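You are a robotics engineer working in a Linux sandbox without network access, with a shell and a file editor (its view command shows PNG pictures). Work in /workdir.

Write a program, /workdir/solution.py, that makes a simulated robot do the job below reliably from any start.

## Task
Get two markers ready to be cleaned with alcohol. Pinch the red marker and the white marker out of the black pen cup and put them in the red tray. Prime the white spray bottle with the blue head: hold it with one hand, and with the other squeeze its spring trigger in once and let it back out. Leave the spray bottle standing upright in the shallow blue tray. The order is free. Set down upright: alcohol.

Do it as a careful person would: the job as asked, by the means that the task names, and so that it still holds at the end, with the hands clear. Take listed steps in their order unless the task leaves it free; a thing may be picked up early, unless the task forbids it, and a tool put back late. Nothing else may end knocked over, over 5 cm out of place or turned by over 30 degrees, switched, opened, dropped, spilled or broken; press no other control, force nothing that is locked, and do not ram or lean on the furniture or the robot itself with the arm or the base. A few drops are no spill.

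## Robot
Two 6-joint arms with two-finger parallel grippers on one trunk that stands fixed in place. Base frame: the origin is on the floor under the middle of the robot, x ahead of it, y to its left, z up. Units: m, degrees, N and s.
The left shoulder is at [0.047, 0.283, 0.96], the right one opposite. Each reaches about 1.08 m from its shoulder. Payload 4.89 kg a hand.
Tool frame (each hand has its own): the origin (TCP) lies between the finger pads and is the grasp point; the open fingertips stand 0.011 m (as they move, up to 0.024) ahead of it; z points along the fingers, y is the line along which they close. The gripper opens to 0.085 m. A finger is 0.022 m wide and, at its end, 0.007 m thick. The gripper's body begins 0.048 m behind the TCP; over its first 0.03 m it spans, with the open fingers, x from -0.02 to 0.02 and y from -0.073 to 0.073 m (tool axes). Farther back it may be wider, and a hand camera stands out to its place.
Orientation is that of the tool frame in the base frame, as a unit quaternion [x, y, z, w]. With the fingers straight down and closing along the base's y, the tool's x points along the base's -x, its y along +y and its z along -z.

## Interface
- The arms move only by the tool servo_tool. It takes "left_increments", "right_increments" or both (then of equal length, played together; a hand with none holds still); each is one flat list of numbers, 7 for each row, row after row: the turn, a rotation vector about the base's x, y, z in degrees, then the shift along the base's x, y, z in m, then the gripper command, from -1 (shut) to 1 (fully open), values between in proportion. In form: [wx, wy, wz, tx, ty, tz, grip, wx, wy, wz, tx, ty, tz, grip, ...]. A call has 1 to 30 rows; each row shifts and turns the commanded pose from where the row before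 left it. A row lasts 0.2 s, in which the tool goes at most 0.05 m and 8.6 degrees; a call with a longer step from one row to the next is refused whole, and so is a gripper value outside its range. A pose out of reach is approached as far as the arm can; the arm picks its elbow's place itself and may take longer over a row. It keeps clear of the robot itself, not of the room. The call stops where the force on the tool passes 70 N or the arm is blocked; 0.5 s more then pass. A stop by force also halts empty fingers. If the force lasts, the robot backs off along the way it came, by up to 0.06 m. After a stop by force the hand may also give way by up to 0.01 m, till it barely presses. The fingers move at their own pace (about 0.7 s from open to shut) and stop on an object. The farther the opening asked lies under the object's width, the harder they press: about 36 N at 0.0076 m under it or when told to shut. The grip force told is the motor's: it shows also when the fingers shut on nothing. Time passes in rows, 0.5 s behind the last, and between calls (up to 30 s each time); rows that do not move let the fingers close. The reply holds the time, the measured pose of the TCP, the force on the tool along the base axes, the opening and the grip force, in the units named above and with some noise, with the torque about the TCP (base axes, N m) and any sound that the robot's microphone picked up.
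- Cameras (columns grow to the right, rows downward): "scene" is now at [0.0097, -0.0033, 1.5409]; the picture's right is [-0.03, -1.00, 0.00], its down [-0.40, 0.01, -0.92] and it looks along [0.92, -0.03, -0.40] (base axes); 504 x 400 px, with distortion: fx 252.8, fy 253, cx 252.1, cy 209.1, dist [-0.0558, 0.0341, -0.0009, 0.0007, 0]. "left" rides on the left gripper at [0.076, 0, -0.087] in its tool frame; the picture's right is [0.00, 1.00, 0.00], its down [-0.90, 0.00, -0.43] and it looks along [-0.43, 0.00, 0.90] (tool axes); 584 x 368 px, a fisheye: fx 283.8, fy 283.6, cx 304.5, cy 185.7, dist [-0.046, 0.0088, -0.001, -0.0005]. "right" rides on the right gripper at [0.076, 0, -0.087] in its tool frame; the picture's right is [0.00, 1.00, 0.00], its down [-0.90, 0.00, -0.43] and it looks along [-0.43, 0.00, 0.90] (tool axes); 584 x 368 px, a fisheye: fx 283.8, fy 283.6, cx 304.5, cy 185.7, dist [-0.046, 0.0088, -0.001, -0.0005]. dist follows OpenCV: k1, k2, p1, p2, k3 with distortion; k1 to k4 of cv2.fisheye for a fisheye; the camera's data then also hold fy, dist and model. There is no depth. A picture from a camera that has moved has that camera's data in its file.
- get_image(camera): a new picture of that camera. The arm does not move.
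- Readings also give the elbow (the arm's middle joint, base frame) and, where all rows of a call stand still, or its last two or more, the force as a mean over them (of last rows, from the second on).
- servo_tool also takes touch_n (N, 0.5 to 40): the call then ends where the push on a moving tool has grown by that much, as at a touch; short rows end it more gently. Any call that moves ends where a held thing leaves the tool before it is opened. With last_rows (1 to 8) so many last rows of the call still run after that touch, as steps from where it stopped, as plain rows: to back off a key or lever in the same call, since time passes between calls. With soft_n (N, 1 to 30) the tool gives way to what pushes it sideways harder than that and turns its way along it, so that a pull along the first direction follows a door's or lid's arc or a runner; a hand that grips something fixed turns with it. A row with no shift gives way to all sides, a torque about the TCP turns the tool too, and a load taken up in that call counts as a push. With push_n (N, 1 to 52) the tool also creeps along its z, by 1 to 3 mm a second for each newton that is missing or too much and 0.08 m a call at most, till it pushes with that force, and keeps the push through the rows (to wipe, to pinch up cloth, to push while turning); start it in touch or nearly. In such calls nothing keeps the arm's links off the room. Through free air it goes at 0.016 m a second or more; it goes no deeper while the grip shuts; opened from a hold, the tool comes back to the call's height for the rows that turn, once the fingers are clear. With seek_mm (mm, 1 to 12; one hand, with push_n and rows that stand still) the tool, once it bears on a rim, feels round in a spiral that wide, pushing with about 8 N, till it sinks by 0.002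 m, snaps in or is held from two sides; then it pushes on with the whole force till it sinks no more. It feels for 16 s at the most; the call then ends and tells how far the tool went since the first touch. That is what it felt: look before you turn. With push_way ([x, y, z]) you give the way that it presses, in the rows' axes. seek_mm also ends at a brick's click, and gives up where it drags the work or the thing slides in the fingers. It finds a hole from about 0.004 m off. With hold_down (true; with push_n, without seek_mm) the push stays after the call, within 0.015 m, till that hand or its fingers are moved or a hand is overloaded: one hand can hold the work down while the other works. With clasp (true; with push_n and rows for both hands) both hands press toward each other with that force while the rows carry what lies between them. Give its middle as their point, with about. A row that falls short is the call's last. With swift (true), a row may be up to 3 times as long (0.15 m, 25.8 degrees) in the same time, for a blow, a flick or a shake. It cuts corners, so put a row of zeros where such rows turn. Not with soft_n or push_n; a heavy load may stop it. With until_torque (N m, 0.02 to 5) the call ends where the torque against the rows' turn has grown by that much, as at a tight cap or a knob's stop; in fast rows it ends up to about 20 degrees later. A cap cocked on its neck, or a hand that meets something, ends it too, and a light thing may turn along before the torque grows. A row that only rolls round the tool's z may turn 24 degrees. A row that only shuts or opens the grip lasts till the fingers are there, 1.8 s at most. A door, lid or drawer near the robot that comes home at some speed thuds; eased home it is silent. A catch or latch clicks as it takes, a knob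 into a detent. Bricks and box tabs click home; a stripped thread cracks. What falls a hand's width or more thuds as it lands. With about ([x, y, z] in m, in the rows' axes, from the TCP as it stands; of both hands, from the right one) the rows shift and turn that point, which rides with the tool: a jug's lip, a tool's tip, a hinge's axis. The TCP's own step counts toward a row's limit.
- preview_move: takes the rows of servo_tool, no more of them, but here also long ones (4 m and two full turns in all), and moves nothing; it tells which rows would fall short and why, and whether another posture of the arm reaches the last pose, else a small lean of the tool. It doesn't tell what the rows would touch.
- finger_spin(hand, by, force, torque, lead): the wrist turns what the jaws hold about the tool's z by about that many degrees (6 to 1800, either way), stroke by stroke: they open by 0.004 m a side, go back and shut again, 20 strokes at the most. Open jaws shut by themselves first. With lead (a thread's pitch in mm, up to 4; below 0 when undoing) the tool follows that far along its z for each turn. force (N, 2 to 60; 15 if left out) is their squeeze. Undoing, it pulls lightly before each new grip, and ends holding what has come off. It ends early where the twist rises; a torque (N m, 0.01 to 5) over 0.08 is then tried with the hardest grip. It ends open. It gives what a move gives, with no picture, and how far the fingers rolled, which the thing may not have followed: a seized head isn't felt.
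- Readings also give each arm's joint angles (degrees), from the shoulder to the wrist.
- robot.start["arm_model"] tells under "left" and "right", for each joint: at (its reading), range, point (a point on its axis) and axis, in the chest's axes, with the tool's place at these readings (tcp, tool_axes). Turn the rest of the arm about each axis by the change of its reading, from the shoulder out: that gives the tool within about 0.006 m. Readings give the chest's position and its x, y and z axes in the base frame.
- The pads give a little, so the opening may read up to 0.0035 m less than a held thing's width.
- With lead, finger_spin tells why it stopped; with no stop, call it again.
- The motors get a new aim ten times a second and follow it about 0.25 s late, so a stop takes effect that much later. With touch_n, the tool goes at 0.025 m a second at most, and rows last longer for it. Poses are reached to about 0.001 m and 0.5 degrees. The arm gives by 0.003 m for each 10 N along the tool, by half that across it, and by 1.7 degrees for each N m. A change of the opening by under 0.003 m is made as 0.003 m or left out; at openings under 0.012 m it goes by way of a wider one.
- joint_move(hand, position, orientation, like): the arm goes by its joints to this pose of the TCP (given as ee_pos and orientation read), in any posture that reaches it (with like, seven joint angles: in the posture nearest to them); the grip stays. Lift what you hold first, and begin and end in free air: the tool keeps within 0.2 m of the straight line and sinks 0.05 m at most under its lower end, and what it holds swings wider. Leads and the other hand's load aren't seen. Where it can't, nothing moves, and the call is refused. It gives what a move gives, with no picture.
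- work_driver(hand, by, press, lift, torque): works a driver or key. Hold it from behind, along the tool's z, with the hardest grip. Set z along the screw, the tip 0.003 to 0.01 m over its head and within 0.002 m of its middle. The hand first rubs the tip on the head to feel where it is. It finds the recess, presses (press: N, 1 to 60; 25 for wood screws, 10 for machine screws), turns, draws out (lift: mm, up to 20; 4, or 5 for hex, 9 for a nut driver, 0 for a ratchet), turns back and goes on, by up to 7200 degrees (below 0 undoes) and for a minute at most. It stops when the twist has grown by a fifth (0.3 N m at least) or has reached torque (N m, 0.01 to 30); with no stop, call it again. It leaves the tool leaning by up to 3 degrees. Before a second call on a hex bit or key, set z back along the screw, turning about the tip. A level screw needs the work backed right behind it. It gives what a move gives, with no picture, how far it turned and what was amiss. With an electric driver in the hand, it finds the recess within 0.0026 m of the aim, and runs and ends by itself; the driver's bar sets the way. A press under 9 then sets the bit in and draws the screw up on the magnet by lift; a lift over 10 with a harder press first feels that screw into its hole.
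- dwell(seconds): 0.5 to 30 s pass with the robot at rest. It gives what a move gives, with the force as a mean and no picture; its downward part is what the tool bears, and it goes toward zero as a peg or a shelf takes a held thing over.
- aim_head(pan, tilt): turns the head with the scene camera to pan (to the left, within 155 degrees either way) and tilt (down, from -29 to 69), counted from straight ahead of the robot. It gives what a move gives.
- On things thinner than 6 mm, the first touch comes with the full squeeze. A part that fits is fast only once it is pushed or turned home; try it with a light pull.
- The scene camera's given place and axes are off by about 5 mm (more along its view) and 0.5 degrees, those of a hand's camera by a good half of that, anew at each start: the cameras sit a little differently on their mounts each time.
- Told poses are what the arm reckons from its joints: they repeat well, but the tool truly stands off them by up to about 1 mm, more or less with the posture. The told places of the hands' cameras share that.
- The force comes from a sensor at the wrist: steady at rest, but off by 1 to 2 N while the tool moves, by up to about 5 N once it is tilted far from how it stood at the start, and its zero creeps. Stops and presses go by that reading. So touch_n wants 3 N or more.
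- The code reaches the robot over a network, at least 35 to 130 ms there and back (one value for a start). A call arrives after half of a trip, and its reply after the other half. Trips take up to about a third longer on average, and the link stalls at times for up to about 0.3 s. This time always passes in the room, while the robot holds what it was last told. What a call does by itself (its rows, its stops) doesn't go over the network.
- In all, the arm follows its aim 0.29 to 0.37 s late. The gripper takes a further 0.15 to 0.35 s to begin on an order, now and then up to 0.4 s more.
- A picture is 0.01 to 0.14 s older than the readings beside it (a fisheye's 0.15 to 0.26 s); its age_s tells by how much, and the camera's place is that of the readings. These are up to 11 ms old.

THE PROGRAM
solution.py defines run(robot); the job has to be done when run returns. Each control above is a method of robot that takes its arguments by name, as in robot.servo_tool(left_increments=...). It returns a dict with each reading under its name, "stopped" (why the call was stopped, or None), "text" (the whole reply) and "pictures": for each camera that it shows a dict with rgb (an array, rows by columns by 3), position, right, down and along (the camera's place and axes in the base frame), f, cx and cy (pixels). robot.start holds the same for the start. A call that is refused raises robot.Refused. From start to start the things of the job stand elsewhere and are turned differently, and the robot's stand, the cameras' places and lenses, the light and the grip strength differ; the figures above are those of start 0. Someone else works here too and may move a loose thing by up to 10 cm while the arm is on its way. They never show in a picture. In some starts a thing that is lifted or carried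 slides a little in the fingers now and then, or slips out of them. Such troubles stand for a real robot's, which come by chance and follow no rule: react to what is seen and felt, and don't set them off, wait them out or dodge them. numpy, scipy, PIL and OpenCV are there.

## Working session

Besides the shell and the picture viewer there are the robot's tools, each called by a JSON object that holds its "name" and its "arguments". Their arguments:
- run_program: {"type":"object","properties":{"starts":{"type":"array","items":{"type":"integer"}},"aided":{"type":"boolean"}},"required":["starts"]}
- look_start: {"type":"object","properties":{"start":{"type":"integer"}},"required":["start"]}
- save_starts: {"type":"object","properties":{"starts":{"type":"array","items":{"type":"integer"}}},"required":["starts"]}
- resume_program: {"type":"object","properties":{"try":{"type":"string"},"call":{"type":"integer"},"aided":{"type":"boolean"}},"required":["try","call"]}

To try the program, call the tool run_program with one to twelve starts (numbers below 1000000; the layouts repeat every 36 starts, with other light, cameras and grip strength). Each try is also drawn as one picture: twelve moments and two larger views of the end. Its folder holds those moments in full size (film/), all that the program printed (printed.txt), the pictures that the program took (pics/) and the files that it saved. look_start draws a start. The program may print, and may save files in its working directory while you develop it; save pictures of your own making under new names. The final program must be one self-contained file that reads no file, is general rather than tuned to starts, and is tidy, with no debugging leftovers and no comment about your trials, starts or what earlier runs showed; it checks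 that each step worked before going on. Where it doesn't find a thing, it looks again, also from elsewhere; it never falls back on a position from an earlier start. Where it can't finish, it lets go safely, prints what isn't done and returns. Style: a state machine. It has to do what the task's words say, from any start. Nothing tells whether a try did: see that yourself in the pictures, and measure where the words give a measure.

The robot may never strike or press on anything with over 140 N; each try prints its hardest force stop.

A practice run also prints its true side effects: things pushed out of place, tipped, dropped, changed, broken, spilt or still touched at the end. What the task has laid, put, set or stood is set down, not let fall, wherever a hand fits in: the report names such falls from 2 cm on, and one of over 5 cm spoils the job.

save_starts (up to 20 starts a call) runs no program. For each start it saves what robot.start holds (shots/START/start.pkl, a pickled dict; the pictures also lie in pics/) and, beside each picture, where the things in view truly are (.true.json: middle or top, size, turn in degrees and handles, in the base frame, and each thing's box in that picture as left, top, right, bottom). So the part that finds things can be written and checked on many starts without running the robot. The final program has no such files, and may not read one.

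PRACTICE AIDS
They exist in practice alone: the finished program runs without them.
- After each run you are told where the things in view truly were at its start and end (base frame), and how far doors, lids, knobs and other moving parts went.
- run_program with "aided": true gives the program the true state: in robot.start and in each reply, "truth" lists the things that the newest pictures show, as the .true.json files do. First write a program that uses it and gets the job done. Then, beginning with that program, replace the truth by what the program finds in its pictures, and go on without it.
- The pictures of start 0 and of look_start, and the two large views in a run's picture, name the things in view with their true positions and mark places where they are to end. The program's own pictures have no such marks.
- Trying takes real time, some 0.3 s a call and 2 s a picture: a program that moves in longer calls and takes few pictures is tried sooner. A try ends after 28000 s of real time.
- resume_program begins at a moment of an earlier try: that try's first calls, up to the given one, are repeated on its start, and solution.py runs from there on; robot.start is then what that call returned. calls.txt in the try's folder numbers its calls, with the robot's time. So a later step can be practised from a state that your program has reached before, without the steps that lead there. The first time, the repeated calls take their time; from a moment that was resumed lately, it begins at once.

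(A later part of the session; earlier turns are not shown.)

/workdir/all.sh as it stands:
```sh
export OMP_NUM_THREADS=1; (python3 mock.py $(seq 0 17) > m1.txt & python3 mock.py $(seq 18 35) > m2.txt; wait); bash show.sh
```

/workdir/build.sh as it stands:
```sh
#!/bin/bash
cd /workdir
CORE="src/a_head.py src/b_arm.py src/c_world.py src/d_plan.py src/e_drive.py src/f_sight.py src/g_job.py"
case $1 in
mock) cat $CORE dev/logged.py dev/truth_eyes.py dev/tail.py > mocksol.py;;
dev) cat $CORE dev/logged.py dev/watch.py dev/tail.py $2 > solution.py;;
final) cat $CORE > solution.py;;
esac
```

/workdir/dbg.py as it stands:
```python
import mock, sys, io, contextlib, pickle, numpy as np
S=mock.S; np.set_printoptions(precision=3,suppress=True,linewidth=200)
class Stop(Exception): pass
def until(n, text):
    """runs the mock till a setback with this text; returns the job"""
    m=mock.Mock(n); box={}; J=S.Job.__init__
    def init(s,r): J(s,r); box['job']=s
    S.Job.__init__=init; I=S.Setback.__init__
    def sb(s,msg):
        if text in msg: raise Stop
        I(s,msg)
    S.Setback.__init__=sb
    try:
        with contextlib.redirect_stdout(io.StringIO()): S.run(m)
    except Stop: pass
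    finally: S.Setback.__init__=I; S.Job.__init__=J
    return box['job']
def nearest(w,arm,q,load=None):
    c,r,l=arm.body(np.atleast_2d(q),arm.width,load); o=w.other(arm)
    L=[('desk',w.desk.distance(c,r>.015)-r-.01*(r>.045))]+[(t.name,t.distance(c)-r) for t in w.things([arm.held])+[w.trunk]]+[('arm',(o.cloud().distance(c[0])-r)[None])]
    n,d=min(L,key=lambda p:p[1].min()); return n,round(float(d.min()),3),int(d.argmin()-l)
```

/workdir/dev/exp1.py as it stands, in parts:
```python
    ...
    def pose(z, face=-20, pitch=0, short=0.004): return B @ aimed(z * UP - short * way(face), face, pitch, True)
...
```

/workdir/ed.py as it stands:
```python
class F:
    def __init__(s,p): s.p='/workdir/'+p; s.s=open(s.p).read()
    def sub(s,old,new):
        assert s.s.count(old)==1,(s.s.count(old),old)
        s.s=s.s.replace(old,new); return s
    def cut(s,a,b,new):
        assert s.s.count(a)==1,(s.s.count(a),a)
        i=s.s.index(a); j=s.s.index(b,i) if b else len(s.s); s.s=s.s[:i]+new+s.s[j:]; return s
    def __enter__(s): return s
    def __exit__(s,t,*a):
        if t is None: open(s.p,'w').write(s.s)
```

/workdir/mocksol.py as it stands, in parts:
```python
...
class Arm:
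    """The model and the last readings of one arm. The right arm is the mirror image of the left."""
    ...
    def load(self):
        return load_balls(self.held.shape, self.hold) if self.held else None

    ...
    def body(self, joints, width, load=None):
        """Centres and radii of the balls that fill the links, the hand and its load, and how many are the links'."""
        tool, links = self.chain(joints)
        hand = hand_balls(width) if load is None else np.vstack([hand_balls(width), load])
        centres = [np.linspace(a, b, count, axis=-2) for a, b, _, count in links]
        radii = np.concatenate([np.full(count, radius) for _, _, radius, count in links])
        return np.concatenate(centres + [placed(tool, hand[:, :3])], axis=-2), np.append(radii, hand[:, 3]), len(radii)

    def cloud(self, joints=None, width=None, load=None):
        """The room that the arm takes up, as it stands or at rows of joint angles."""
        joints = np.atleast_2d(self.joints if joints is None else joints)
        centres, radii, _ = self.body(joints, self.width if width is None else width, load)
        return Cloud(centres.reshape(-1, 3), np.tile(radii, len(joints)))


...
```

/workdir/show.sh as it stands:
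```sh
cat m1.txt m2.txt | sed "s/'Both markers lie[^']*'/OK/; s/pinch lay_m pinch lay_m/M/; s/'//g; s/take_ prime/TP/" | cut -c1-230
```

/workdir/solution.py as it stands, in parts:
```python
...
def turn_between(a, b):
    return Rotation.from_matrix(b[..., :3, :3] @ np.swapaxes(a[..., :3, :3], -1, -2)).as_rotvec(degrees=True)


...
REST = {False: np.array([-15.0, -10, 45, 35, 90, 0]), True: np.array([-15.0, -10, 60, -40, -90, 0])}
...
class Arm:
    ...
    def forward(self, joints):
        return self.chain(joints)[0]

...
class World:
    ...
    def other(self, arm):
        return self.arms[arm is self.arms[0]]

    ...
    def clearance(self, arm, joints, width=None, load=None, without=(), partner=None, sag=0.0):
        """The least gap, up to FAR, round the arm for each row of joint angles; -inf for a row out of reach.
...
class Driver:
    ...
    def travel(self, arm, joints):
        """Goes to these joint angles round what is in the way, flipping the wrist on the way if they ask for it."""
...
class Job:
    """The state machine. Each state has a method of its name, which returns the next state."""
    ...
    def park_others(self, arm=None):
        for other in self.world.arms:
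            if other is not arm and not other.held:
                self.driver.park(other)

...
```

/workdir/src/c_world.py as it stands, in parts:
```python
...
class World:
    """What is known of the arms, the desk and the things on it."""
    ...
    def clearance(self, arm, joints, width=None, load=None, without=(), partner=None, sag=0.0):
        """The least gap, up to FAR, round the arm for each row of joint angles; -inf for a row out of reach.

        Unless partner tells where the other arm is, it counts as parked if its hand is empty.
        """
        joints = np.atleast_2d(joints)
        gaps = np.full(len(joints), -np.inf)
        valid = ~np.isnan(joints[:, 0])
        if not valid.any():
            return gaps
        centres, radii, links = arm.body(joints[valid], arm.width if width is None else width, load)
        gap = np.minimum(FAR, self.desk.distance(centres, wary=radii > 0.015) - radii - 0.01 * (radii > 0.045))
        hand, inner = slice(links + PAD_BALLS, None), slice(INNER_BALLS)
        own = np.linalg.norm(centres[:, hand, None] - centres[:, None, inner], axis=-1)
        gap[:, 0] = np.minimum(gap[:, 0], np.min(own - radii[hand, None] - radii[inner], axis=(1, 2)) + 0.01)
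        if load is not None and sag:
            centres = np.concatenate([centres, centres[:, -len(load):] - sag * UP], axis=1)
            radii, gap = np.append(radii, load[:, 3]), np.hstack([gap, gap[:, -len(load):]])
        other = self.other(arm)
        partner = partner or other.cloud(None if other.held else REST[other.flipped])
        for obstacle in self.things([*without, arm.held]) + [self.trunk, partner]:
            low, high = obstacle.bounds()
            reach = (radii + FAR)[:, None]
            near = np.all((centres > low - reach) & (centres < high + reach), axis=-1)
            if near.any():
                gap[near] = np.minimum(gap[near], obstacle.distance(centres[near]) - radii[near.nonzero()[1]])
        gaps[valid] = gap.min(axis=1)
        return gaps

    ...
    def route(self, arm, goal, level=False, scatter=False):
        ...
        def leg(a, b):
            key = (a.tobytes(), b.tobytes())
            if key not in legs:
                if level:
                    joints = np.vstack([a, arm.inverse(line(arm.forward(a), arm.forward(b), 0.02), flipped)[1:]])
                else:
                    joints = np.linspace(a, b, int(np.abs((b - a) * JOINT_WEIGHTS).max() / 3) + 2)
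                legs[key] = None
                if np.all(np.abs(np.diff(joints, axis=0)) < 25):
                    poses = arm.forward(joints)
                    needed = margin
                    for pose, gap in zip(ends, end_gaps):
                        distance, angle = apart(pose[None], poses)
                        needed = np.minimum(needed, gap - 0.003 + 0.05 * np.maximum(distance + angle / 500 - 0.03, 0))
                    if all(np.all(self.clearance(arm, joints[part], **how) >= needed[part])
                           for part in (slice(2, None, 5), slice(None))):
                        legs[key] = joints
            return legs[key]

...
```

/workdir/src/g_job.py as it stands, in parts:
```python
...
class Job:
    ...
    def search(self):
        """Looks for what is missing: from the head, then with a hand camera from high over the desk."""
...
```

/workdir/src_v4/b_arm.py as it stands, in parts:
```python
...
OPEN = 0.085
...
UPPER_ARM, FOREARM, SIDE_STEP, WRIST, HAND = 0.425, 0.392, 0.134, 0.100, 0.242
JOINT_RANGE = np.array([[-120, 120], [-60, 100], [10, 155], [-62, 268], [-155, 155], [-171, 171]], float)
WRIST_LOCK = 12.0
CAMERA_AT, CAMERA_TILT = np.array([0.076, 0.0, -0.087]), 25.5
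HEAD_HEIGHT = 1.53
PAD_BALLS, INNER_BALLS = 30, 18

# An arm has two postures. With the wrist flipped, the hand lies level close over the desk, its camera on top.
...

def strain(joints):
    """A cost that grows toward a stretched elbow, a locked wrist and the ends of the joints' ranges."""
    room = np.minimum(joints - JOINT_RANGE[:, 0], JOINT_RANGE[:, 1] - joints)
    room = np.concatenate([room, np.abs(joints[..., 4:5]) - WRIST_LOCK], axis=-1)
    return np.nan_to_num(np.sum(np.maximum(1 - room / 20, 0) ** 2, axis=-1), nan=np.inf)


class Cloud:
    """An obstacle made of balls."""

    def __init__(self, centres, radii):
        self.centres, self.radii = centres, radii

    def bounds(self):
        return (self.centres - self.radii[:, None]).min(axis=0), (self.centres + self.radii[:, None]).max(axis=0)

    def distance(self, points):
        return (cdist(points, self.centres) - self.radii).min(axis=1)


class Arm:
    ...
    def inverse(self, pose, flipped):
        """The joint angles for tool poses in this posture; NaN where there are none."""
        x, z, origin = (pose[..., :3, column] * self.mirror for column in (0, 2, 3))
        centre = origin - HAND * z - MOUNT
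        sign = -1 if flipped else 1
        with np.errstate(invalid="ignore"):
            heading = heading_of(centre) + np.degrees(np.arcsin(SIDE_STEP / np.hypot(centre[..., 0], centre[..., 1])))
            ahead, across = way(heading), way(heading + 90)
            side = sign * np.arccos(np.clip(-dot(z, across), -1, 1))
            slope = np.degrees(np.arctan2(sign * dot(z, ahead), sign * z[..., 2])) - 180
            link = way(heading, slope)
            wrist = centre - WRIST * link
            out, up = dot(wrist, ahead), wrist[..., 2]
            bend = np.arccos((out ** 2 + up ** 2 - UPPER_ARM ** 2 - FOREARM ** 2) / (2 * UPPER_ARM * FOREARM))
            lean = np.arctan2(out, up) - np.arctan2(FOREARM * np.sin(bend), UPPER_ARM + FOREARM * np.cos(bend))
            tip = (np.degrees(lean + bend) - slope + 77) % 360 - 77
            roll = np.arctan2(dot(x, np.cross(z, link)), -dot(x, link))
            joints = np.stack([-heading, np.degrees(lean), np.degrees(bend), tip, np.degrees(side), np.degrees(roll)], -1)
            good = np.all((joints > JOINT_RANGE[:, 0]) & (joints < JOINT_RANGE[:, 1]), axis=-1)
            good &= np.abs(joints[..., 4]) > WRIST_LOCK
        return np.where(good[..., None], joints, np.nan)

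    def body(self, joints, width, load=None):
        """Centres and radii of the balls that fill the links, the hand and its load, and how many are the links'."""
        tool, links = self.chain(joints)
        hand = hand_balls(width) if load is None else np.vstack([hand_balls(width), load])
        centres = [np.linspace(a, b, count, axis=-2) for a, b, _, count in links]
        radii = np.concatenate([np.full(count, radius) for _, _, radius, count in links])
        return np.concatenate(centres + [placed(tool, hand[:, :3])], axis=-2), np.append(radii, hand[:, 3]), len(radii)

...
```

View /workdir/runs/020_start93/film.png

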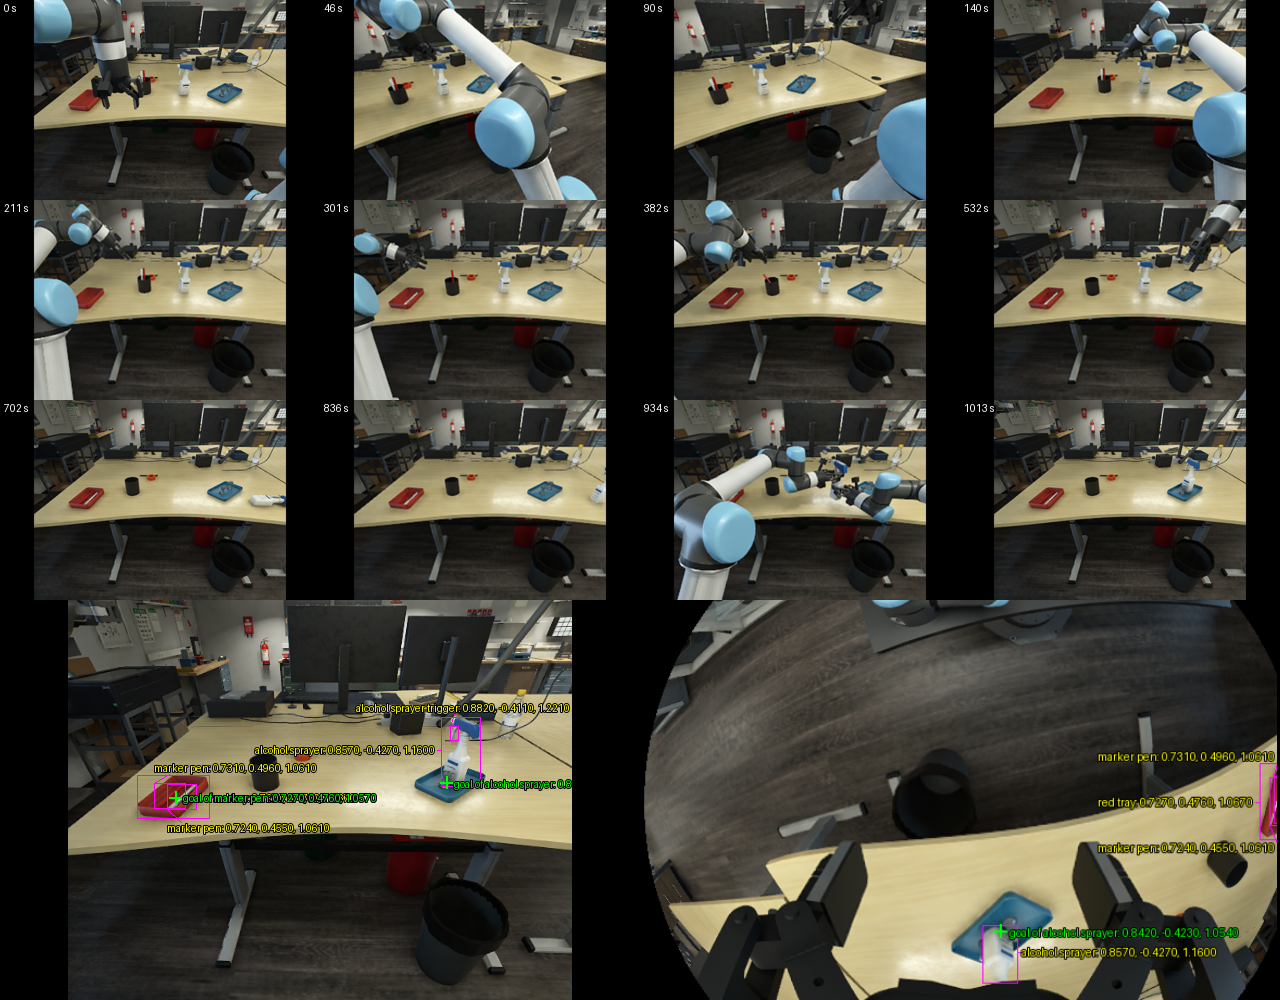

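```bash
cd /workdir && grep -v "cpu" runs/020_start93/log.txt | awk '/\[267\]/{f=1} f' | cut -c1-1100 | awk '{ if ($0 ~ /LAST/) print; else print substr($0,1,220)}' | head -52
```

```text
  [267] servo_tool t=802.7 [('l', 24)] L[0.4818, -0.1801, 1.2998] 0.0848/0.0 R[0.7257, -0.6024, 1.1227] 0.066/35.8 
        HOLD [0, 0, 0] F[-0.2, 1.8, -5.1]
  [268] get_image left
  [269] get_image right
  * hold slide 0 here 0.43 slid 0.43 swung 0.45 dist [0.66, 0.13] spray bottle [0.724, -0.527, 1.115] z[0.02, -1.0, 0.0] y1 - ERR [1, 0, -1] off 1
  [270] servo_tool t=811.2 [('l', 24)] L[0.3376, 0.355, 1.4582] 0.0848/0.0 R[0.7257, -0.6022, 1.1229] 0.066/35.9 
        alcohol s [0.736, -0.632, 1.115] y-178.0 t90  | HOLD [1, 0, 0] F[-0.2, 0.8, -4.5]
  [271] servo_tool t=817.4 [('r', 25)] L[0.3378, 0.3549, 1.4582] 0.0848/0.1 R[0.6995, -0.6726, 1.1653] 0.066/35.8 
        alcohol s [0.709, -0.681, 1.196] y-180.0 t0  | HOLD [0, 0, 0] F[2.2, 0.9, 0.6]
  [272] servo_tool t=819.5 [('r', 7)] L[0.3378, 0.3549, 1.4582] 0.0848/0.1 R[0.7, -0.672, 1.1371] 0.066/35.6 
        alcohol s [0.709, -0.68, 1.168] y-180.0 t1  | HOLD [0, -1, 0] F[2.2, -0.5, 1.5]
  [273] servo_tool t=822.1 [('r', 15)] L[0.3376, 0.3551, 1.4582] 0.0848/0.0 R[0.6995, -0.6718, 1.1253] 0.066/35.8 stopped in row 10 (right hand): the force on the tool changed by as much as was asked
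        alcohol s [0.709, -0.68, 1.156] y-180.0 t0  | HOLD [0, -1, 1] F[1.4, -0.5, 3.7]
  [274] servo_tool t=823.9 [('r', 5)] L[0.3378, 0.3549, 1.4582] 0.0848/0.1 R[0.6997, -0.6721, 1.1256] 0.066/36.0 
        alcohol s [0.709, -0.681, 1.156] y-180.0 t0  | HOLD [0, -1, 1] F[1.7, -0.3, 0.0]
  [275] servo_tool t=826.6 [('r', 7)] L[0.3377, 0.355, 1.4582] 0.0848/0.0 R[0.6996, -0.6721, 1.1256] 0.0853/0.0 
        alcohol s [0.709, -0.681, 1.156] y-179.0 t0 
  [276] servo_tool t=828.0 [('r', 13)] L[0.3376, 0.3551, 1.4582] 0.0848/0.0 R[0.6998, -0.6621, 1.1306] 0.0853/0.1 
SETBACK the right arm did not arrive: it fell short
   LAST t: 828.0 / left_ee_pos: [0.3376, 0.3551, 1.4582] / left_orientation: [-0.13, 0.992, 0.004, -0.001] / left_wrist_force: [0.3, -0.1, -0.3] / left_moment: [0.04, 0.06, -0.02] / left_grip_width: 0.0848 / left_grip_force: 0.0 / left_joint angles: [-14.5, -9.7, 0.0, 44.7, 34.9, 90.4, 0.4] / left_elbow: [-0.0079, 0.3948, 1.379] / right_ee_pos: [0.6998, -0.6621, 1.1306] / right_orientation: [0.604, 0.607, -0.366, 0.365] / right_wrist_force: [6.7, -3.3, 3.2] / right_moment: [0.58, 0.46, -0.44] / right_grip_width: 0.0853 / right_grip_force: 0.1 / right_joint angles: [-14.6, 24.0, 0.0, 88.2, 137.9, 148.8, 60.4] / right_elbow: [0.2291, -0.4571, 1.3479] / right hand out of reach, approached as far as the arm can: row 3 (row 3: the arm would meet the robot's body; short by 0.007 m and 0.0 degrees) / right joints allow a turn about the tool's z of: [0.0, 0.0] / chest position: [0.0001, 0.0001, 0.96] / chest axes: [[1.0, 0.0, 0.0], [0.0, 1.0, 0.0], [0.0, 0.0, 1.0]] / head pan, tilt: [1.0, 34.9]
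== recover
  [277] servo_tool t=829.4 [('r', 19)] L[0.3334, 0.3566, 1.4589] 0.0848/0.2 R[0.7092, -0.67, 1.1245] 0.084/0.2 stopped in row 2 (right hand): the arm was blocked
        alcohol s [0.724, -0.693, 1.156] y-179.0 t0 
== survey
  [278] servo_tool t=830.1 [('r', 23)] L[0.3348, 0.3567, 1.4585] 0.0848/0.1 R[0.7349, -0.698, 1.0934] 0.0715/0.0 stopped in row 1 (right hand): the force on the tool passed its limit at 188 N (the readings are from after
        alcohol s [0.744, -0.701, 1.156] y178.0 t0 
SETBACK the right arm did not arrive: stopped in row 1 (right hand): the force on the tool passed its limit at 188 N (the readings are from after the stop); the commanded pose is now the measured one
   LAST t: 830.1 / left_ee_pos: [0.3348, 0.3567, 1.4585] / left_orientation: [-0.13, 0.992, 0.004, 0.0] / left_wrist_force: [-2.6, 1.8, 0.1] / left_moment: [-0.14, -0.22, -0.02] / left_grip_width: 0.0848 / left_grip_force: 0.1 / left_joint angles: [-14.3, -9.8, 0.0, 44.6, 34.9, 90.5, 0.6] / left_elbow: [-0.008, 0.3949, 1.379] / right_ee_pos: [0.7349, -0.698, 1.0934] / right_orientation: [0.649, 0.548, -0.376, 0.37] / right_wrist_force: [55.9, -52.5, 6.6] / right_moment: [3.23, 3.08, -1.15] / right_grip_width: 0.0715 / right_grip_force: 0.0 / right_joint angles: [-16.3, 33.1, 0.0, 79.8, 133.8, 151.5, 70.9] / right_elbow: [0.285, -0.4779, 1.3161] / right joints allow a turn about the tool's z of: [100.0, -160.0] / chest position: [-0.0009, 0.0014, 0.96] / chest axes: [[1.0, 0.0002, 0.0012], [-0.0002, 1.0, -0.0018], [-0.0012, 0.0018, 1.0]] / head pan, tilt: [1.0, 34.9] / stops so far: 2, the hardest at 188 N / stopped in row 1 (right hand): the force on the tool passed its limit at 188 N (the readings are from after the stop); the commanded pose is now the measured one
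== recover
  [279] servo_tool t=830.8 [('r', 20)] L[0.339, 0.3558, 1.4576] 0.0848/0.0 R[0.7369, -0.7043, 1.0897] 0.076/0.0 stopped in row 1 (right hand): the force on the tool passed its limit at 150 N (the readings are from after 
        alcohol s [0.745, -0.707, 1.156] y177.0 t0 
== survey
  [280] servo_tool t=836.4 [('r', 24)] L[0.3376, 0.3549, 1.458] 0.0848/0.1 R[0.3302, -0.3422, 1.4624] 0.0853/0.0 
        alcohol s [0.737, -0.702, 1.156] y-173.0 t0 
SETBACK the right arm did not arrive: it fell short
   LAST t: 836.4 / left_ee_pos: [0.3376, 0.3549, 1.458] / left_orientation: [-0.13, 0.992, 0.003, -0.001] / left_wrist_force: [-0.2, -0.2, -0.7] / left_moment: [0.04, -0.01, -0.01] / left_grip_width: 0.0848 / left_grip_force: 0.1 / left_joint angles: [-14.5, -9.7, 0.0, 44.7, 34.9, 90.4, 0.4] / left_elbow: [-0.0079, 0.3951, 1.379] / right_ee_pos: [0.3302, -0.3422, 1.4624] / right_orientation: [0.125, 0.992, 0.031, 0.008] / right_wrist_force: [-0.2, 0.6, 0.1] / right_moment: [-0.06, 0.0, -0.02] / right_grip_width: 0.0853 / right_grip_force: 0.0 / right_joint angles: [-15.9, -11.0, 0.0, 44.7, 34.2, 86.4, -1.5] / right_elbow: [-0.016, -0.391, 1.377] / right joints allow a turn about the tool's z of: [170.0, -170.0] / chest position: [-0.0002, -0.0001, 0.96] / chest axes: [[1.0, 0.0, 0.0001], [0.0, 1.0, 0.0], [-0.0001, 0.0, 1.0]] / head pan, tilt: [1.0, 34.9] / stops so far: 3, the hardest at 188 N
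== recover
== survey
  [281] servo_tool t=838.1 [('r', 5)] L[0.3379, 0.3547, 1.458] 0.0848/0.1 R[0.3368, -0.3557, 1.4576] 0.0853/0.2 
  [282] aim_head t=839.3 [] L[0.3379, 0.3547, 1.458] 0.0848/0.1 R[0.3368, -0.3557, 1.4576] 0.0853/0.1 
  [283] get_image scene
  * moved? spray bottle True 0.53/0.17 d59
  * locate spray bottle [0.7, -0.68, 1.051] z[-0.0, 0.01, 1.0] y0 - ERR [-27, 23, 1] off 39
  * moved? red tray False 0.83/1.00 d4
  * moved? pen cup False 0.96/1.00 d4
  * moved? blue tray False 0.64/0.94 d13
== choose
== measure
  [284] servo_tool t=850.7 [('r', 18)] L[0.338, 0.3547, 1.458] 0.0848/0.1 R[0.7088, -0.5728, 1.2959] 0.0853/0.1 
  [285] get_image right
  [286] servo_tool t=853.5 [('r', 8)] L[0.3378, 0.3548, 1.458] 0.0848/0.1 R[0.6306, -0.5543, 1.3753] 0.0853/0.0 
  [287] servo_tool t=858.7 [('r', 22)] L[0.3379, 0.3546, 1.458] 0.0848/0.1 R[0.5973, -0.6525, 1.4042] 0.0853/0.0 
```

```bash
cd /workdir && head -c 1500 dev/exp1.py; ls; grep -l "would meet" runs/*/log.txt runs/*/printed.txt 2>/dev/null; grep -h "would meet" runs/00*/printed.txt | cut -c1-420 | head -5
```

```text
def run(robot):
    job = Job(Logged(robot)); w, d = job.world, job.driver; d.robot.world = w
    job.survey(); arm = w.arms[1]; B = w.bottle.pose
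    def pose(z, face=-20, pitch=0, short=0.004): return B @ aimed(z * UP - short * way(face), face, pitch, True)
    f = -15 if abs(heading_of(B[:3, 0]) - 45) < 90 else 170
    d.reach(arm, backed(pose(0.15, f), 0.09), True); job.eyes.shoot("right")
    d.straight(arm, pose(0.15, f, short=0.012))
    for z in (0.15, 0.135, 0.126, 0.121, 0.117, 0.113, 0.108, 0.100):
        d.straight(arm, pose(z, f, short=0.012)); d.set_width(arm, 0); print(z, arm.width, arm.squeeze, true_bottle(d.robot.seen)[:3, 3].round(3)); d.set_width(arm, OPEN)
    B = true_bottle(d.robot.seen)
    d.straight(arm, pose(0.118, f, short=0.008)); d.set_width(arm, 0); p = arm.pose
    for s in ([0, 0, 0.03], [0, -0.1, 0.06], [0, 0, 0.03]):
        d.straight(arm, shifted(p, np.array(s)), 0.7); T = np.linalg.inv(B) @ p @ np.linalg.inv(arm.pose) @ true_bottle(d.robot.seen); print(arm.width, T[:3, 3].round(3), turn_between(np.eye(4), T).round(1))
    job.eyes.shoot("right")
    d.straight(arm, shifted(p, 0.01 * UP)); d.lower(arm, 0.02); print(arm.pose[2, 3] - p[2, 3]); d.set_width(arm, OPEN); d.straight(arm, backed(arm.pose, 0.09))
R.pkl
R0.pkl
R1.pkl
a.txt
all.sh
b.txt
build.sh
cal.py
cal0.pkl
cal1.pkl
cal2.py
col.py
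cov.py
cov2.py
d1.py
dbg.py
dev
ds.py
e1.py
e2.py
e3.py
e4.py
e5.py
e6.py
e7.py
ed.py
ev1.py
ev10.py
ev11.py
ev12.py
ev13.py
ev2.py
ev3.py
ev4.py
ev5.py
ev6.py
ev7.py
ev8.py
ev9.py
explib.py
extra.json
grips.py
gw.py
holds.py
kin.py
lg.sh
lie.sh
m1.txt
m2.txt
mock.py
mocksol.py
mont.py
moved.py
pics
pr.py
rep.py
resume.py
rl.py
runs
samples.pkl
shots
show.sh
solution.py
src
src_v1
src_v2
src_v3
src_v4
start0
summ.py
t.py
t.txt
t1.py
t2.py
t3.py
t4.py
tm.pkl
tm.py
ts.pkl
ts.py
ts2.py
v
v.png
v1.png
vis.py
vl.py
runs/020_start93/log.txt
```

```bash
cd /workdir && cat > dev/probe.py <<'EOF'

def run(robot):
    import pickle, re
    job = Job(robot); d, w = job.driver, job.world; arm = w.arms[1]; out = []
    job.park_others()
    def preview(path):
        poses = np.concatenate([arm.pose[None], arm.forward(np.array(path))])
        rows = np.column_stack([turn_between(poses[:-1], poses[1:]), np.diff(poses[:, :3, 3], axis=0), np.ones(len(path))])
        try: return robot.preview_move(right_increments=rows.ravel().tolist())["text"]
        except robot.Refused as e: return "REFUSED " + str(e)
    for flipped in (False, True):
        sign = -1 if flipped else 1
        d.travel(arm, REST[flipped])
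        for tip in range(-55, 266, 20):
            for roll in range(-165, 166, 30):
                q = np.array([-25.0, 0, 60, tip, sign * 115, roll])
                path = list(np.linspace(arm.joints, q, 11)[1:]) + [np.array([*q[:4], sign * s, roll]) for s in np.arange(118, 176, 3.0)]
                text = preview(path); out.append((flipped, tip, roll, np.array(path), text))
    pickle.dump(out, open("probe.pkl", "wb"))
    print(out[100][-1][-900:])
EOF
cat src/[a-g]_*.py dev/probe.py > solution.py
```

```text
(no output)
```

{"name": "run_program", "arguments": {"starts": [93]}}

```text
start 93: the program ran to its end; ended at 77 s after 414 calls; force stops 0; side effects: none; picture: runs/021_start93/film.png
truly, at the start (base frame, m): alcohol sprayer middle [0.831, -0.131, 1.156], turned -80.0 degrees; alcohol sprayer trigger middle [0.826, -0.101, 1.217], turned to -0.0 degrees (shut 0.0, open 20.0); drip tray top [0.842, -0.423, 1.054], turned 130.0 degrees; marker pen middle [0.874, 0.13, 1.129], turned 0.0 degrees; red tray middle [0.727, 0.476, 1.067], turned 173.0 degrees; marker pen middle [0.853, 0.142, 1.129], turned 0.0 degrees
truly, at the end (base frame, m): alcohol sprayer middle [0.831, -0.131, 1.156], turned -80.0 degrees; alcohol sprayer trigger middle [0.826, -0.101, 1.217], turned to -0.0 degrees (shut 0.0, open 20.0); drip tray top [0.842, -0.423, 1.054], turned 130.0 degrees; marker pen middle [0.874, 0.13, 1.129], turned 0.0 degrees; red tray middle [0.727, 0.476, 1.067], turned 173.0 degrees; marker pen middle [0.853, 0.142, 1.129], turned 0.0 degrees
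truly, parts that move: alcohol sprayer trigger turns from 0 (shut) to 20 (open) degrees: -0 at the start, -0 to -0 on the way, -0 at the end
right hand would fall short: row 29, 30 (row 29: joint 5 at its end (1 is at the shoulder); short by 0.006 m and 2.0 degrees; another posture of the arm reaches the last pose)
```

```bash
cd /workdir && ./build.sh final; python3 - <<'EOF'
import pickle,re,numpy as np,collections
R=pickle.load(open('runs/021_start93/probe.pkl','rb'))
print(collections.Counter(re.sub(r'[-\d.]+','#',(re.search(r'\(row \d+: ([^;]*)',r[-1]) or [0,r[-1][:60]])[1]) for r in R))
for fl in (False,True):
    print('flipped',fl,'roll',*[f'{r:5d}' for r in range(-165,166,30)])
    for tip in range(-55,266,20):
        row=[]
        for r in R:
            if r[0]==fl and r[1]==tip:
                m=re.search(r'\(row (\d+): ([^;]*)',r[-1])
                if not m: row.append('   ok'); continue
                k=int(m[1]); c='B' if 'body' in m[2] else 'j' if 'joint' in m[2] else '?'
                row.append(f'{abs(r[3][k-1][4]):4.0f}{c}' if k>10 else f' r{k:02d}{c}')
        print(f'tip {tip:14d}',*row)
EOF
```

```text
Counter({"the arm would meet the robot's body": 276, 'joint # at its end (# is at the shoulder)': 132})
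flipped False roll  -165  -135  -105   -75   -45   -15    15    45    75   105   135   165
tip            -55  r08B  r08B  r07B  r07B  r06B  r06B  r06B  r05B  r05B  r05B  r08B  r07B
tip            -35  r07B  r07B  r09B  r09B  r08B  r08B  r07B  r06B  r06B  r06B  r09B  r08B
tip            -15  r08B  r08B  r09B  r10B  118B  121B  r10B  r08B  r08B  r08B  r10B  121B
tip              5  172j  130B  124B  127B  157B  172j  172j  130B  124B  127B  157B  172j
tip             25  172j  148B  145B  154B  172j  172j  172j  148B  145B  154B  172j  172j
tip             45  175j  154B  154B  163B  175j  175j  175j  154B  154B  163B  175j  175j
tip             65  175j  151B  154B  163B  175j  175j  175j  151B  154B  163B  175j  175j
tip             85  172j  151B  151B  163B  172j  172j  172j  151B  151B  163B  172j  172j
tip            105  172j  148B  151B  160B  172j  172j  172j  148B  151B  160B  172j  172j
tip            125  172j  148B  148B  160B  172j  172j  172j  148B  148B  160B  172j  172j
tip            145  172j  148B  148B  160B  172j  172j  172j  148B  148B  160B  172j  172j
tip            165  172j  148B  148B  160B  172j  172j  172j  148B  148B  160B  172j  172j
tip            185  172j  151B  151B  160B  172j  172j  172j  151B  151B  160B  172j  172j
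tip            205  166B  154B  151B  163B  172j  172j  166B  154B  151B  163B  172j  172j
tip            225  157B  154B  154B  163B  172j  172B  157B  154B  154B  163B  172j  172B
tip            245  148B  148B  154B  163B  166B  157B  148B  148B  154B  163B  166B  157B
tip            265  139B  142B  148B  157B  157B  145B  139B  142B  148B  157B  157B  145B
flipped True roll  -165  -135  -105   -75   -45   -15    15    45    75   105   135   165
tip            -55  163B  172j  163B  154B  151B  151B  163B  172j  163B  154B  151B  154B
tip            -35  172j  172j  163B  151B  154B  160B  172j  172j  163B  154B  154B  160B
tip            -15  172j  172j  160B  151B  151B  172j  172j  172j  160B  151B  151B  172j
tip              5  172j  172j  160B  148B  148B  172j  172j  172j  160B  148B  148B  172j
tip             25  172j  172j  160B  148B  148B  172j  172j  172j  160B  148B  148B  172j
tip             45  175j  172j  160B  148B  148B  172j  172j  172j  160B  148B  148B  175j
tip             65  175j  175j  160B  148B  148B  175j  175j  175j  160B  151B  148B  175j
tip             85  172j  172j  163B  151B  151B  172j  172j  172j  163B  151B  151B  172j
tip            105  172j  172j  163B  154B  151B  172j  172j  172j  163B  154B  151B  172j
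tip            125  172j  172j  163B  154B  154B  172j  172j  172j  163B  154B  154B  172j
tip            145  172j  172j  160B  151B  154B  172j  172j  172j  160B  151B  154B  172j
tip            165  172j  166B  145B  136B  136B  172j  172j  166B  145B  136B  136B  172j
tip            185  172j  124B  r10B  r10B  r10B  172j  172j  124B  r10B  r10B  r10B  172j
tip            205  r10B  r10B  r10B  r09B  r10B  r10B  r10B  r10B  r10B  r10B  r09B  r10B
tip            225  r09B  r09B  r09B  r09B  r09B  r09B  r09B  r10B  r09B  r09B  r09B  r09B
tip            245  r09B  r09B  r08B  r08B  r08B  r09B  r09B  r09B  r09B  r08B  r08B  r08B
tip            265  r08B  r08B  r08B  r08B  r08B  r08B  r08B  r08B  r08B  r08B  r08B  r08B
```

```bash
cd /workdir && cat > d2.py <<'EOF'
import pickle,re,numpy as np,mock; S=mock.S
R=pickle.load(open('runs/021_start93/probe.pkl','rb'))
a=S.Arm('right')
def own(q):
    c,r,l=a.body(np.atleast_2d(q),S.OPEN); hand,inner=slice(l+S.PAD_BALLS,None),slice(S.INNER_BALLS)
    return np.min(np.linalg.norm(c[:,hand,None]-c[:,None,inner],axis=-1)-r[hand,None]-r[inner],axis=(1,2))+.01
for fl in (False,True):
    for tip in range(-55,266,20):
        row=[]
        for r in R:
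            if r[0]==fl and r[1]==tip:
                m=re.search(r'\(row (\d+): ([^;]*)',r[-1]); k=int(m[1]); q=r[3][k-1]
                row.append(f'{q[3]:4.0f}/{abs(q[4]):3.0f}:{own(q)[0]*1000:4.0f}' if 'body' in m[2] and abs(q[4])<146 else ' '*13)
        if ''.join(row).strip(): print(int(fl),*row[:9])
EOF
python3 d2.py
```

```text
0  -37/110:  -4  -37/110: -19  -28/107: -40  -28/107: -33  -19/105:  -2  -19/105:  -8  -19/105: -16  -10/102:   5  -10/102:   6
0  -14/107:  -7  -14/107:   8  -28/112: -11  -28/112: -42  -21/110: -22  -21/110: -11  -14/107:  -5   -7/105:   8   -7/105:   8
0   -5/110:   1   -5/110:   2  -10/112:  -6  -15/115:  -3  -15/118: -26  -15/121: -16  -15/115: -14   -5/110:   2   -5/110:   1
0                  5/130:  20    5/124:  10    5/127:  13                                              5/130:  20    5/124:  10
0                               25/145:  53                                                                         25/145:  53
0  265/139:  17  265/142:   2                                            265/145:   8  265/139:  17  265/142:  12              
1                              165/145:  31  165/136:  28  165/136:  43                                            165/145:  31
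1                185/124:  10  185/115:   9  185/115:  -8  185/115:  -7                              185/124:  -3  185/115:   9
1  205/115: -13  205/115:   3  205/115:   4  181/113:   8  205/115: -37  205/115: -39  205/115: -13  205/115: -33  205/115: -24
1  199/113:  15  199/113:  19  199/113:   4  199/113: -22  199/113: -29  199/113: -23  199/113:   1  225/115: -30  199/113: -23
1  217/113: -38  217/113: -28  188/110:   3  188/110:  -7  188/110:  -6  217/113: -37  217/113: -41  217/113: -44  217/113: -48
1  204/110:   5  204/110:  17  204/110:   8  204/110: -15  204/110: -34  204/110: -34  204/110: -20  204/110: -20  204/110: -41
```

```bash
cd /workdir && cat > e8.py <<'EOF'
from ed import F
with F('src/b_arm.py') as f:
    f.sub("[-62, 268], [-155, 155], [-171, 171]]","[-62, 268], [-170, 170], [-171, 171]]")
    f.cut("def strain(joints):","class Cloud:",'''def joint_room(joints):
    """How far the joints are from the ends of their ranges, from a locked wrist, and from folding the hand onto the arm."""
    tip, side = joints[..., 3:4], joints[..., 4:5]
    fold = np.interp(np.where(side < 0, 190 - tip, tip), [-65, 5, 25, 45, 245, 270], [10, 116, 130, 142, 142, 130])
    return np.concatenate([joints - JOINT_RANGE[:, 0], JOINT_RANGE[:, 1] - joints,
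                           np.abs(side) - WRIST_LOCK, fold - np.abs(side)], axis=-1)


def strain(joints):
    """A cost that grows as the joints run out of room."""
    return np.nan_to_num(np.sum(np.maximum(1 - joint_room(joints) / 20, 0) ** 2, axis=-1), nan=np.inf)


''')
    f.cut("            good = np.all((joints > JOINT_RANGE","    def body(self",'''            return np.where(np.all(joint_room(joints) > 0, axis=-1, keepdims=True), joints, np.nan)

''')
EOF
python3 e8.py; cat > dev/probe.py <<'EOF'

def run(robot):
    import pickle, re
    job = Job(robot); d, w = job.driver, job.world; out = []; rnd = np.random.default_rng(0)
    job.park_others()
    def preview(arm, path):
        poses = np.concatenate([arm.pose[None], arm.forward(np.array(path))])
        rows = np.column_stack([turn_between(poses[:-1], poses[1:]), np.diff(poses[:, :3, 3], axis=0), np.ones(len(path))])
        try: return robot.preview_move(**{arm.name + "_increments": rows.ravel().tolist()})["text"]
        except robot.Refused as e: return "REFUSED " + str(e)
    for arm in w.arms:
      for flipped in (False, True):
        d.travel(arm, REST[flipped]); count = 0
        while count < 150:
            q = rnd.uniform([-80, -40, 10, -62, 12, -171], [100, 80, 155, 268, 150, 171]); q[4] *= -1 if flipped else 1
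            path = np.linspace(arm.joints, q, 100)
            gaps = np.where(joint_room(path).min(axis=1) > 0, w.clearance(arm, path), -1)
            bad = np.flatnonzero(gaps < 0.002)
            if not len(bad) or bad[0] < 15: continue
            end = path[bad[0] - 1]
            if arm.forward(end)[2, 3] < 1.05 or arm.forward(end)[0, 3] < 0.2: continue
            c, r, _ = arm.body(end[None], OPEN)
            if (w.desk.distance(c, True) - r).min() < 0.02 or joint_room(end)[:12].min() < 3 or joint_room(end)[12] < 3: continue
            path = np.linspace(arm.joints, end, 31)[1:]; count += 1
            out.append((arm.name, flipped, path, w.clearance(arm, path), w.other(arm).joints, preview(arm, path)))
    pickle.dump(out, open("probe.pkl", "wb"))
EOF
cat src/[a-g]_*.py dev/probe.py > solution.py; ./build.sh mock; (bash all.sh > all.txt 2>&1 &)
```

```text
(no output)
```

{"name": "run_program", "arguments": {"starts": [93]}}

```text
start 93: the program ran to its end; ended at 129 s after 610 calls; force stops 0; side effects: none; picture: runs/022_start93/film.png
truly, at the start (base frame, m): alcohol sprayer middle [0.831, -0.131, 1.156], turned -80.0 degrees; alcohol sprayer trigger middle [0.826, -0.101, 1.217], turned to -0.0 degrees (shut 0.0, open 20.0); drip tray top [0.842, -0.423, 1.054], turned 130.0 degrees; marker pen middle [0.874, 0.13, 1.129], turned 0.0 degrees; red tray middle [0.727, 0.476, 1.067], turned 173.0 degrees; marker pen middle [0.853, 0.142, 1.129], turned 0.0 degrees
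truly, at the end (base frame, m): alcohol sprayer middle [0.831, -0.131, 1.156], turned -80.0 degrees; alcohol sprayer trigger middle [0.826, -0.101, 1.217], turned to -0.0 degrees (shut 0.0, open 20.0); drip tray top [0.842, -0.423, 1.054], turned 130.0 degrees; marker pen middle [0.874, 0.13, 1.129], turned 0.0 degrees; red tray middle [0.727, 0.476, 1.067], turned 173.0 degrees; marker pen middle [0.853, 0.142, 1.129], turned 0.0 degrees
truly, parts that move: alcohol sprayer trigger turns from 0 (shut) to 20 (open) degrees: -0 at the start, -0 to -0 on the way, -0 at the end
```

```bash
cd /workdir && ./build.sh final; cat > d2.py <<'EOF'
import pickle,re,numpy as np,mock,collections,sys; S=mock.S
from dbg import nearest
R=pickle.load(open(sys.argv[1]+'/probe.pkl','rb')); w=S.World()
print(collections.Counter(re.sub(r'[-\d.]+','#',(re.search(r'\(row \d+: ([^;]*)',r[-1]) or [0,r[-1][:60]])[1]) for r in R))
out=[]
for name,fl,path,gaps,oq,text in R:
    m=re.search(r'\(row (\d+): ([^;]*)',text)
    if m and ('body' in m[2] or 'other' in m[2]):
        k=int(m[1])-1; a=w.arms[name=='right']; o=w.other(a); o.joints=oq; o.width=a.width=S.OPEN
        c,r,l=a.body(path[k][None],S.OPEN); T=w.trunk.distance(c)-r; O=o.cloud().distance(c[0])-r
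        out.append(f"{name[0]} {k} {path[k].round().astype(int).tolist()} gap {gaps[k]:.3f} fold {S.joint_room(path[k])[-1]:.0f} trunk {T.min():.3f}@{T.argmin()} other {O.min():.3f} tcp {a.forward(path[k])[:3,3].round(2)}")
print(len(out)); print(*out[::max(1,len(out)//40)],sep='\n')
EOF
python3 d2.py runs/022_start93
```

```text
Counter({'every row is in reach': 596, "the arm would meet the robot's body": 4})
4
l 29 [-56, 28, 81, 194, -101, 127] gap 0.005 fold 2 trunk 0.238@0 other 0.571 tcp [0.33 0.65 1.33]
r 29 [48, 12, 82, 179, -114, -57] gap 0.009 fold 6 trunk 0.046@82 other 0.213 tcp [ 0.22 -0.2   1.47]
r 29 [-42, 16, 72, 195, -99, -1] gap 0.005 fold 1 trunk 0.179@0 other 0.517 tcp [ 0.31 -0.52  1.41]
r 29 [-53, 14, 88, 193, -103, -4] gap 0.004 fold 1 trunk 0.202@0 other 0.539 tcp [ 0.27 -0.57  1.39]
```

```bash
cd /workdir && sleep 120; while pgrep -f "mock.py" >/dev/null; do sleep 5; done; cut -c1-170 all.txt
```

```text
0  10s robot 383s M TP stand finis [gripr75/180, OK, m:h0.22,e-0.28 a:h0.11,e-0.15]
1  22s robot 451s M TP stand put_a take_ stand finis [gripr75/180, gripl75/180, OK, m:h0.22,e-0.28 a:h0.15,e-0.17]
2  13s robot 448s M take_ put_a recov put_a recov put_a recov put_a recov put_a recov put_a recov put_a recov put_a recov put_a recov put_a recov put_a recov put_a recov 
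3  18s robot 431s M TP stand put_a take_ stand finis [gripr75/0, gripr137/-45, OK, m:h0.22,e-0.08 a:h0.11,e-0.30]
4  11s robot 446s M take_ put_a TP stand finis [gripl137/-165, gripr75/180, OK, m:h0.22,e-0.23 a:h0.07,e-0.23]
5  21s robot 520s M take_ put_a TP stand put_a take_ stand finis [gripr137/-165, gripr75/180, gripr75/-90, OK, m:h0.22,e-0.24 a:h0.07,e-0.30]
6  23s robot 520s M take_ put_a TP stand put_a take_ stand finis [gripr75/-90, gripr75/0, gripr137/-45, OK, m:h0.24,e-0.10 a:h0.07,e-0.21]
7  12s robot 437s M take_ put_a TP stand finis [gripl75/90, gripr75/180, OK, m:h0.24,e-0.21 a:h0.07,e-0.19]
8  10s robot 378s M TP stand finis [gripr75/180, OK, m:h0.22,e-0.15 a:h0.09,e-0.14]
9  19s robot 455s M TP stand put_a take_ stand finis [gripr75/0, gripr75/90, OK, m:h0.22,e-0.24 a:h0.09,e-0.14]
10  13s robot 447s M take_ put_a TP stand finis [gripr137/15, gripr75/0, OK, m:h0.22,e-0.07 a:h0.11,e-0.12]
11  13s robot 478s M take_ put_a TP stand finis [gripl137/-60, gripl75/0, OK, m:h0.22,e-0.17 a:h0.17,e-0.17]
12  19s robot 515s M take_ put_a TP stand put_a take_ stand finis [gripr75/180, gripr75/180, gripr75/-90, OK, m:h0.22,e-0.21 a:h0.15,e-0.10]
13  13s robot 447s M take_ put_a TP stand finis [gripl137/180, gripl75/180, OK, m:h0.22,e-0.28 a:h0.11,e-0.12]
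14  9s robot 351s M TP stand finis [gripr75/180, OK, m:h0.22,e-0.28 a:h0.11,e-0.17]
15  17s robot 443s M TP stand put_a take_ stand finis [gripr75/180, gripr75/-90, OK, m:h0.22,e-0.20 a:h0.11,e-0.27]
16  15s robot 449s M TP stand put_a take_ stand finis [gripl75/180, gripr75/-90, OK, m:h0.22,e-0.13 a:h0.11,e-0.15]
17  8s robot 362s M TP stand finis [gripr75/180, OK, m:h0.24,e-0.26 a:h0.11,e-0.35]
18  20s robot 453s M TP stand put_a take_ stand finis [gripr75/0, gripr137/-45, OK, m:h0.22,e-0.22 a:h0.07,e-0.17]
19  13s robot 457s M take_ put_a TP stand finis [gripr75/0, gripr75/0, OK, m:h0.22,e-0.26 a:h0.11,e-0.21]
20  13s robot 442s M take_ put_a TP stand finis [gripr75/0, gripr75/0, OK, m:h0.22,e-0.12 a:h0.11,e-0.27]
21  14s robot 485s M take_ put_a recov put_a recov put_a recov put_a recov put_a recov put_a recov put_a recov put_a recov put_a recov put_a recov put_a recov put_a recov
22  10s robot 365s M TP stand finis [gripr75/180, OK, m:h0.22,e-0.28 a:h0.09,e-0.30]
23  13s robot 460s M take_ put_a recov put_a recov put_a recov put_a recov put_a recov put_a recov put_a recov put_a recov put_a recov put_a recov put_a recov put_a recov
24  11s robot 358s M TP stand finis [gripr75/0, OK, m:h0.22,e-0.09 a:h0.11,e-0.16]
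25  13s robot 423s M take_ put_a TP stand finis [gripl75/-90, gripr75/0, OK, m:h0.24,e-0.23 a:h0.09,e-0.14]
26  17s robot 530s M take_ put_a TP stand put_a take_ stand finis [gripr75/-90, gripr75/0, gripr137/45, OK, m:h0.22,e-0.27 a:h0.12,e-0.17]
27  14s robot 469s M take_ put_a TP stand finis [gripr75/-90, gripl75/180, OK, m:h0.22,e-0.07 a:h0.11,e-0.12]
28  12s robot 466s M take_ put_a TP stand finis [gripr75/-90, gripr75/0, OK, m:h0.22,e-0.23 a:h0.07,e-0.23]
29  18s robot 446s M TP stand put_a take_ stand finis [gripl75/0, gripr75/90, OK, m:h0.22,e-0.16 a:h0.07,e-0.28]
30  11s robot 484s M take_ put_a TP stand finis [gripr75/90, gripr75/0, OK, m:h0.24,e-0.28 a:h0.11,e-0.15]
31  10s robot 362s M TP stand finis [gripr75/0, OK, m:h0.22,e-0.28 a:h0.11,e-0.28]
32  10s robot 381s M TP stand finis [gripr75/0, OK, m:h0.22,e-0.23 a:h0.07,e-0.20]
33  11s robot 474s M take_ put_a TP stand finis [gripr75/90, gripr75/0, OK, m:h0.22,e-0.28 a:h0.11,e-0.18]
34  15s robot 434s M TP stand put_a take_ stand finis [gripr75/180, gripr75/-90, OK, m:h0.22,e-0.18 a:h0.11,e-0.26]
35  12s robot 477s M take_ put_a TP stand finis [gripr75/-90, gripl75/180, OK, m:h0.22,e-0.28 a:h0.11,e-0.14]
```

```bash
cd /workdir && cat > e9.py <<'EOF'
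from ed import F
with F('src/b_arm.py') as f:
    f.cut("    tip, side = joints[..., 3:4]","def strain(joints):",'''    tip, side, roll = np.split(joints[..., 3:], 3, axis=-1)
    fold = np.minimum(np.interp(np.where(side < 0, 190 - tip, tip), *FOLD_BY_TIP),
                      np.interp(np.sign(side) * roll % 180, *FOLD_BY_ROLL))
    return np.concatenate([joints - JOINT_RANGE[:, 0], JOINT_RANGE[:, 1] - joints,
                           np.abs(side) - WRIST_LOCK, fold - np.abs(side)], axis=-1)


''')
    f.sub("WRIST_LOCK = 12.0\n","""WRIST_LOCK = 12.0
# How far the hand may swing to the side before it meets the forearm, by the angles of the other two wrist joints.
FOLD_BY_TIP = [-65, 5, 25, 45, 65, 220, 245, 270], [10, 114, 130, 144, 155, 155, 142, 130]
FOLD_BY_ROLL = [15, 25, 85, 105], [155, 142, 142, 155]
""")
with F('src/c_world.py') as f:
    f.sub("axis=(1, 2)) + 0.01)","axis=(1, 2)))")
    f.sub("""                if np.all(np.abs(np.diff(joints, axis=0)) < 25):
                    poses""","""                if np.all(np.abs(np.diff(joints, axis=0)) < 25) and joint_room(joints).min() > -2:
                    poses""")
EOF
python3 e9.py; ./build.sh mock; bash all.sh | cut -c1-170 | grep -v "OK"; cat m1.txt m2.txt | grep -c "Both"
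```

```text
36
```

```bash
cd /workdir && bash show.sh | cut -c1-150 | grep -n "recov"; bash show.sh | awk '{print $1, $4}' | tr '\n' ' '; bash show.sh | grep -c "137\|119"
```

```text
0 383s 1 398s 2 459s 3 430s 4 448s 5 520s 6 533s 7 431s 8 375s 9 456s 10 430s 11 478s 12 535s 13 462s 14 350s 15 447s 16 436s 17 362s 18 441s 19 457s 20 448s 21 455s 22 365s 23 454s 24 357s 25 442s 26 433s 27 469s 28 466s 29 446s 30 481s 31 362s 32 381s 33 469s 34 446s 35 477s 8
```

```bash
cd /workdir && sed -i 's/\[100, 80, 155, 268, 150, 171\]/[100, 80, 155, 268, 170, 171]/; s/default_rng(0)/default_rng(1)/' dev/probe.py && cat src/[a-g]_*.py dev/probe.py > solution.py
```

```text
(no output)
```

{"name": "run_program", "arguments": {"starts": [93]}}

```text
start 93: the program ran to its end; ended at 128 s after 610 calls; force stops 0; side effects: none; picture: runs/023_start93/film.png
truly, at the start (base frame, m): alcohol sprayer middle [0.831, -0.131, 1.156], turned -80.0 degrees; alcohol sprayer trigger middle [0.826, -0.101, 1.217], turned to -0.0 degrees (shut 0.0, open 20.0); drip tray top [0.842, -0.423, 1.054], turned 130.0 degrees; marker pen middle [0.874, 0.13, 1.129], turned 0.0 degrees; red tray middle [0.727, 0.476, 1.067], turned 173.0 degrees; marker pen middle [0.853, 0.142, 1.129], turned 0.0 degrees
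truly, at the end (base frame, m): alcohol sprayer middle [0.831, -0.131, 1.156], turned -80.0 degrees; alcohol sprayer trigger middle [0.826, -0.101, 1.217], turned to -0.0 degrees (shut 0.0, open 20.0); drip tray top [0.842, -0.423, 1.054], turned 130.0 degrees; marker pen middle [0.874, 0.13, 1.129], turned 0.0 degrees; red tray middle [0.727, 0.476, 1.067], turned 173.0 degrees; marker pen middle [0.853, 0.142, 1.129], turned 0.0 degrees
truly, parts that move: alcohol sprayer trigger turns from 0 (shut) to 20 (open) degrees: -0 at the start, -0 to -0 on the way, -0 at the end
```

```bash
cd /workdir && ./build.sh final; python3 d2.py runs/023_start93; python3 - <<'EOF'
import pickle,numpy as np
R=pickle.load(open('runs/023_start93/probe.pkl','rb')); s=np.array([abs(r[2][-1][4]) for r in R]); print(np.histogram(s,[0,100,120,135,140,145,150,156])[0])
EOF
```

```text
Counter({'every row is in reach': 600})
0

[242 130  81  28  81   8  30]
```

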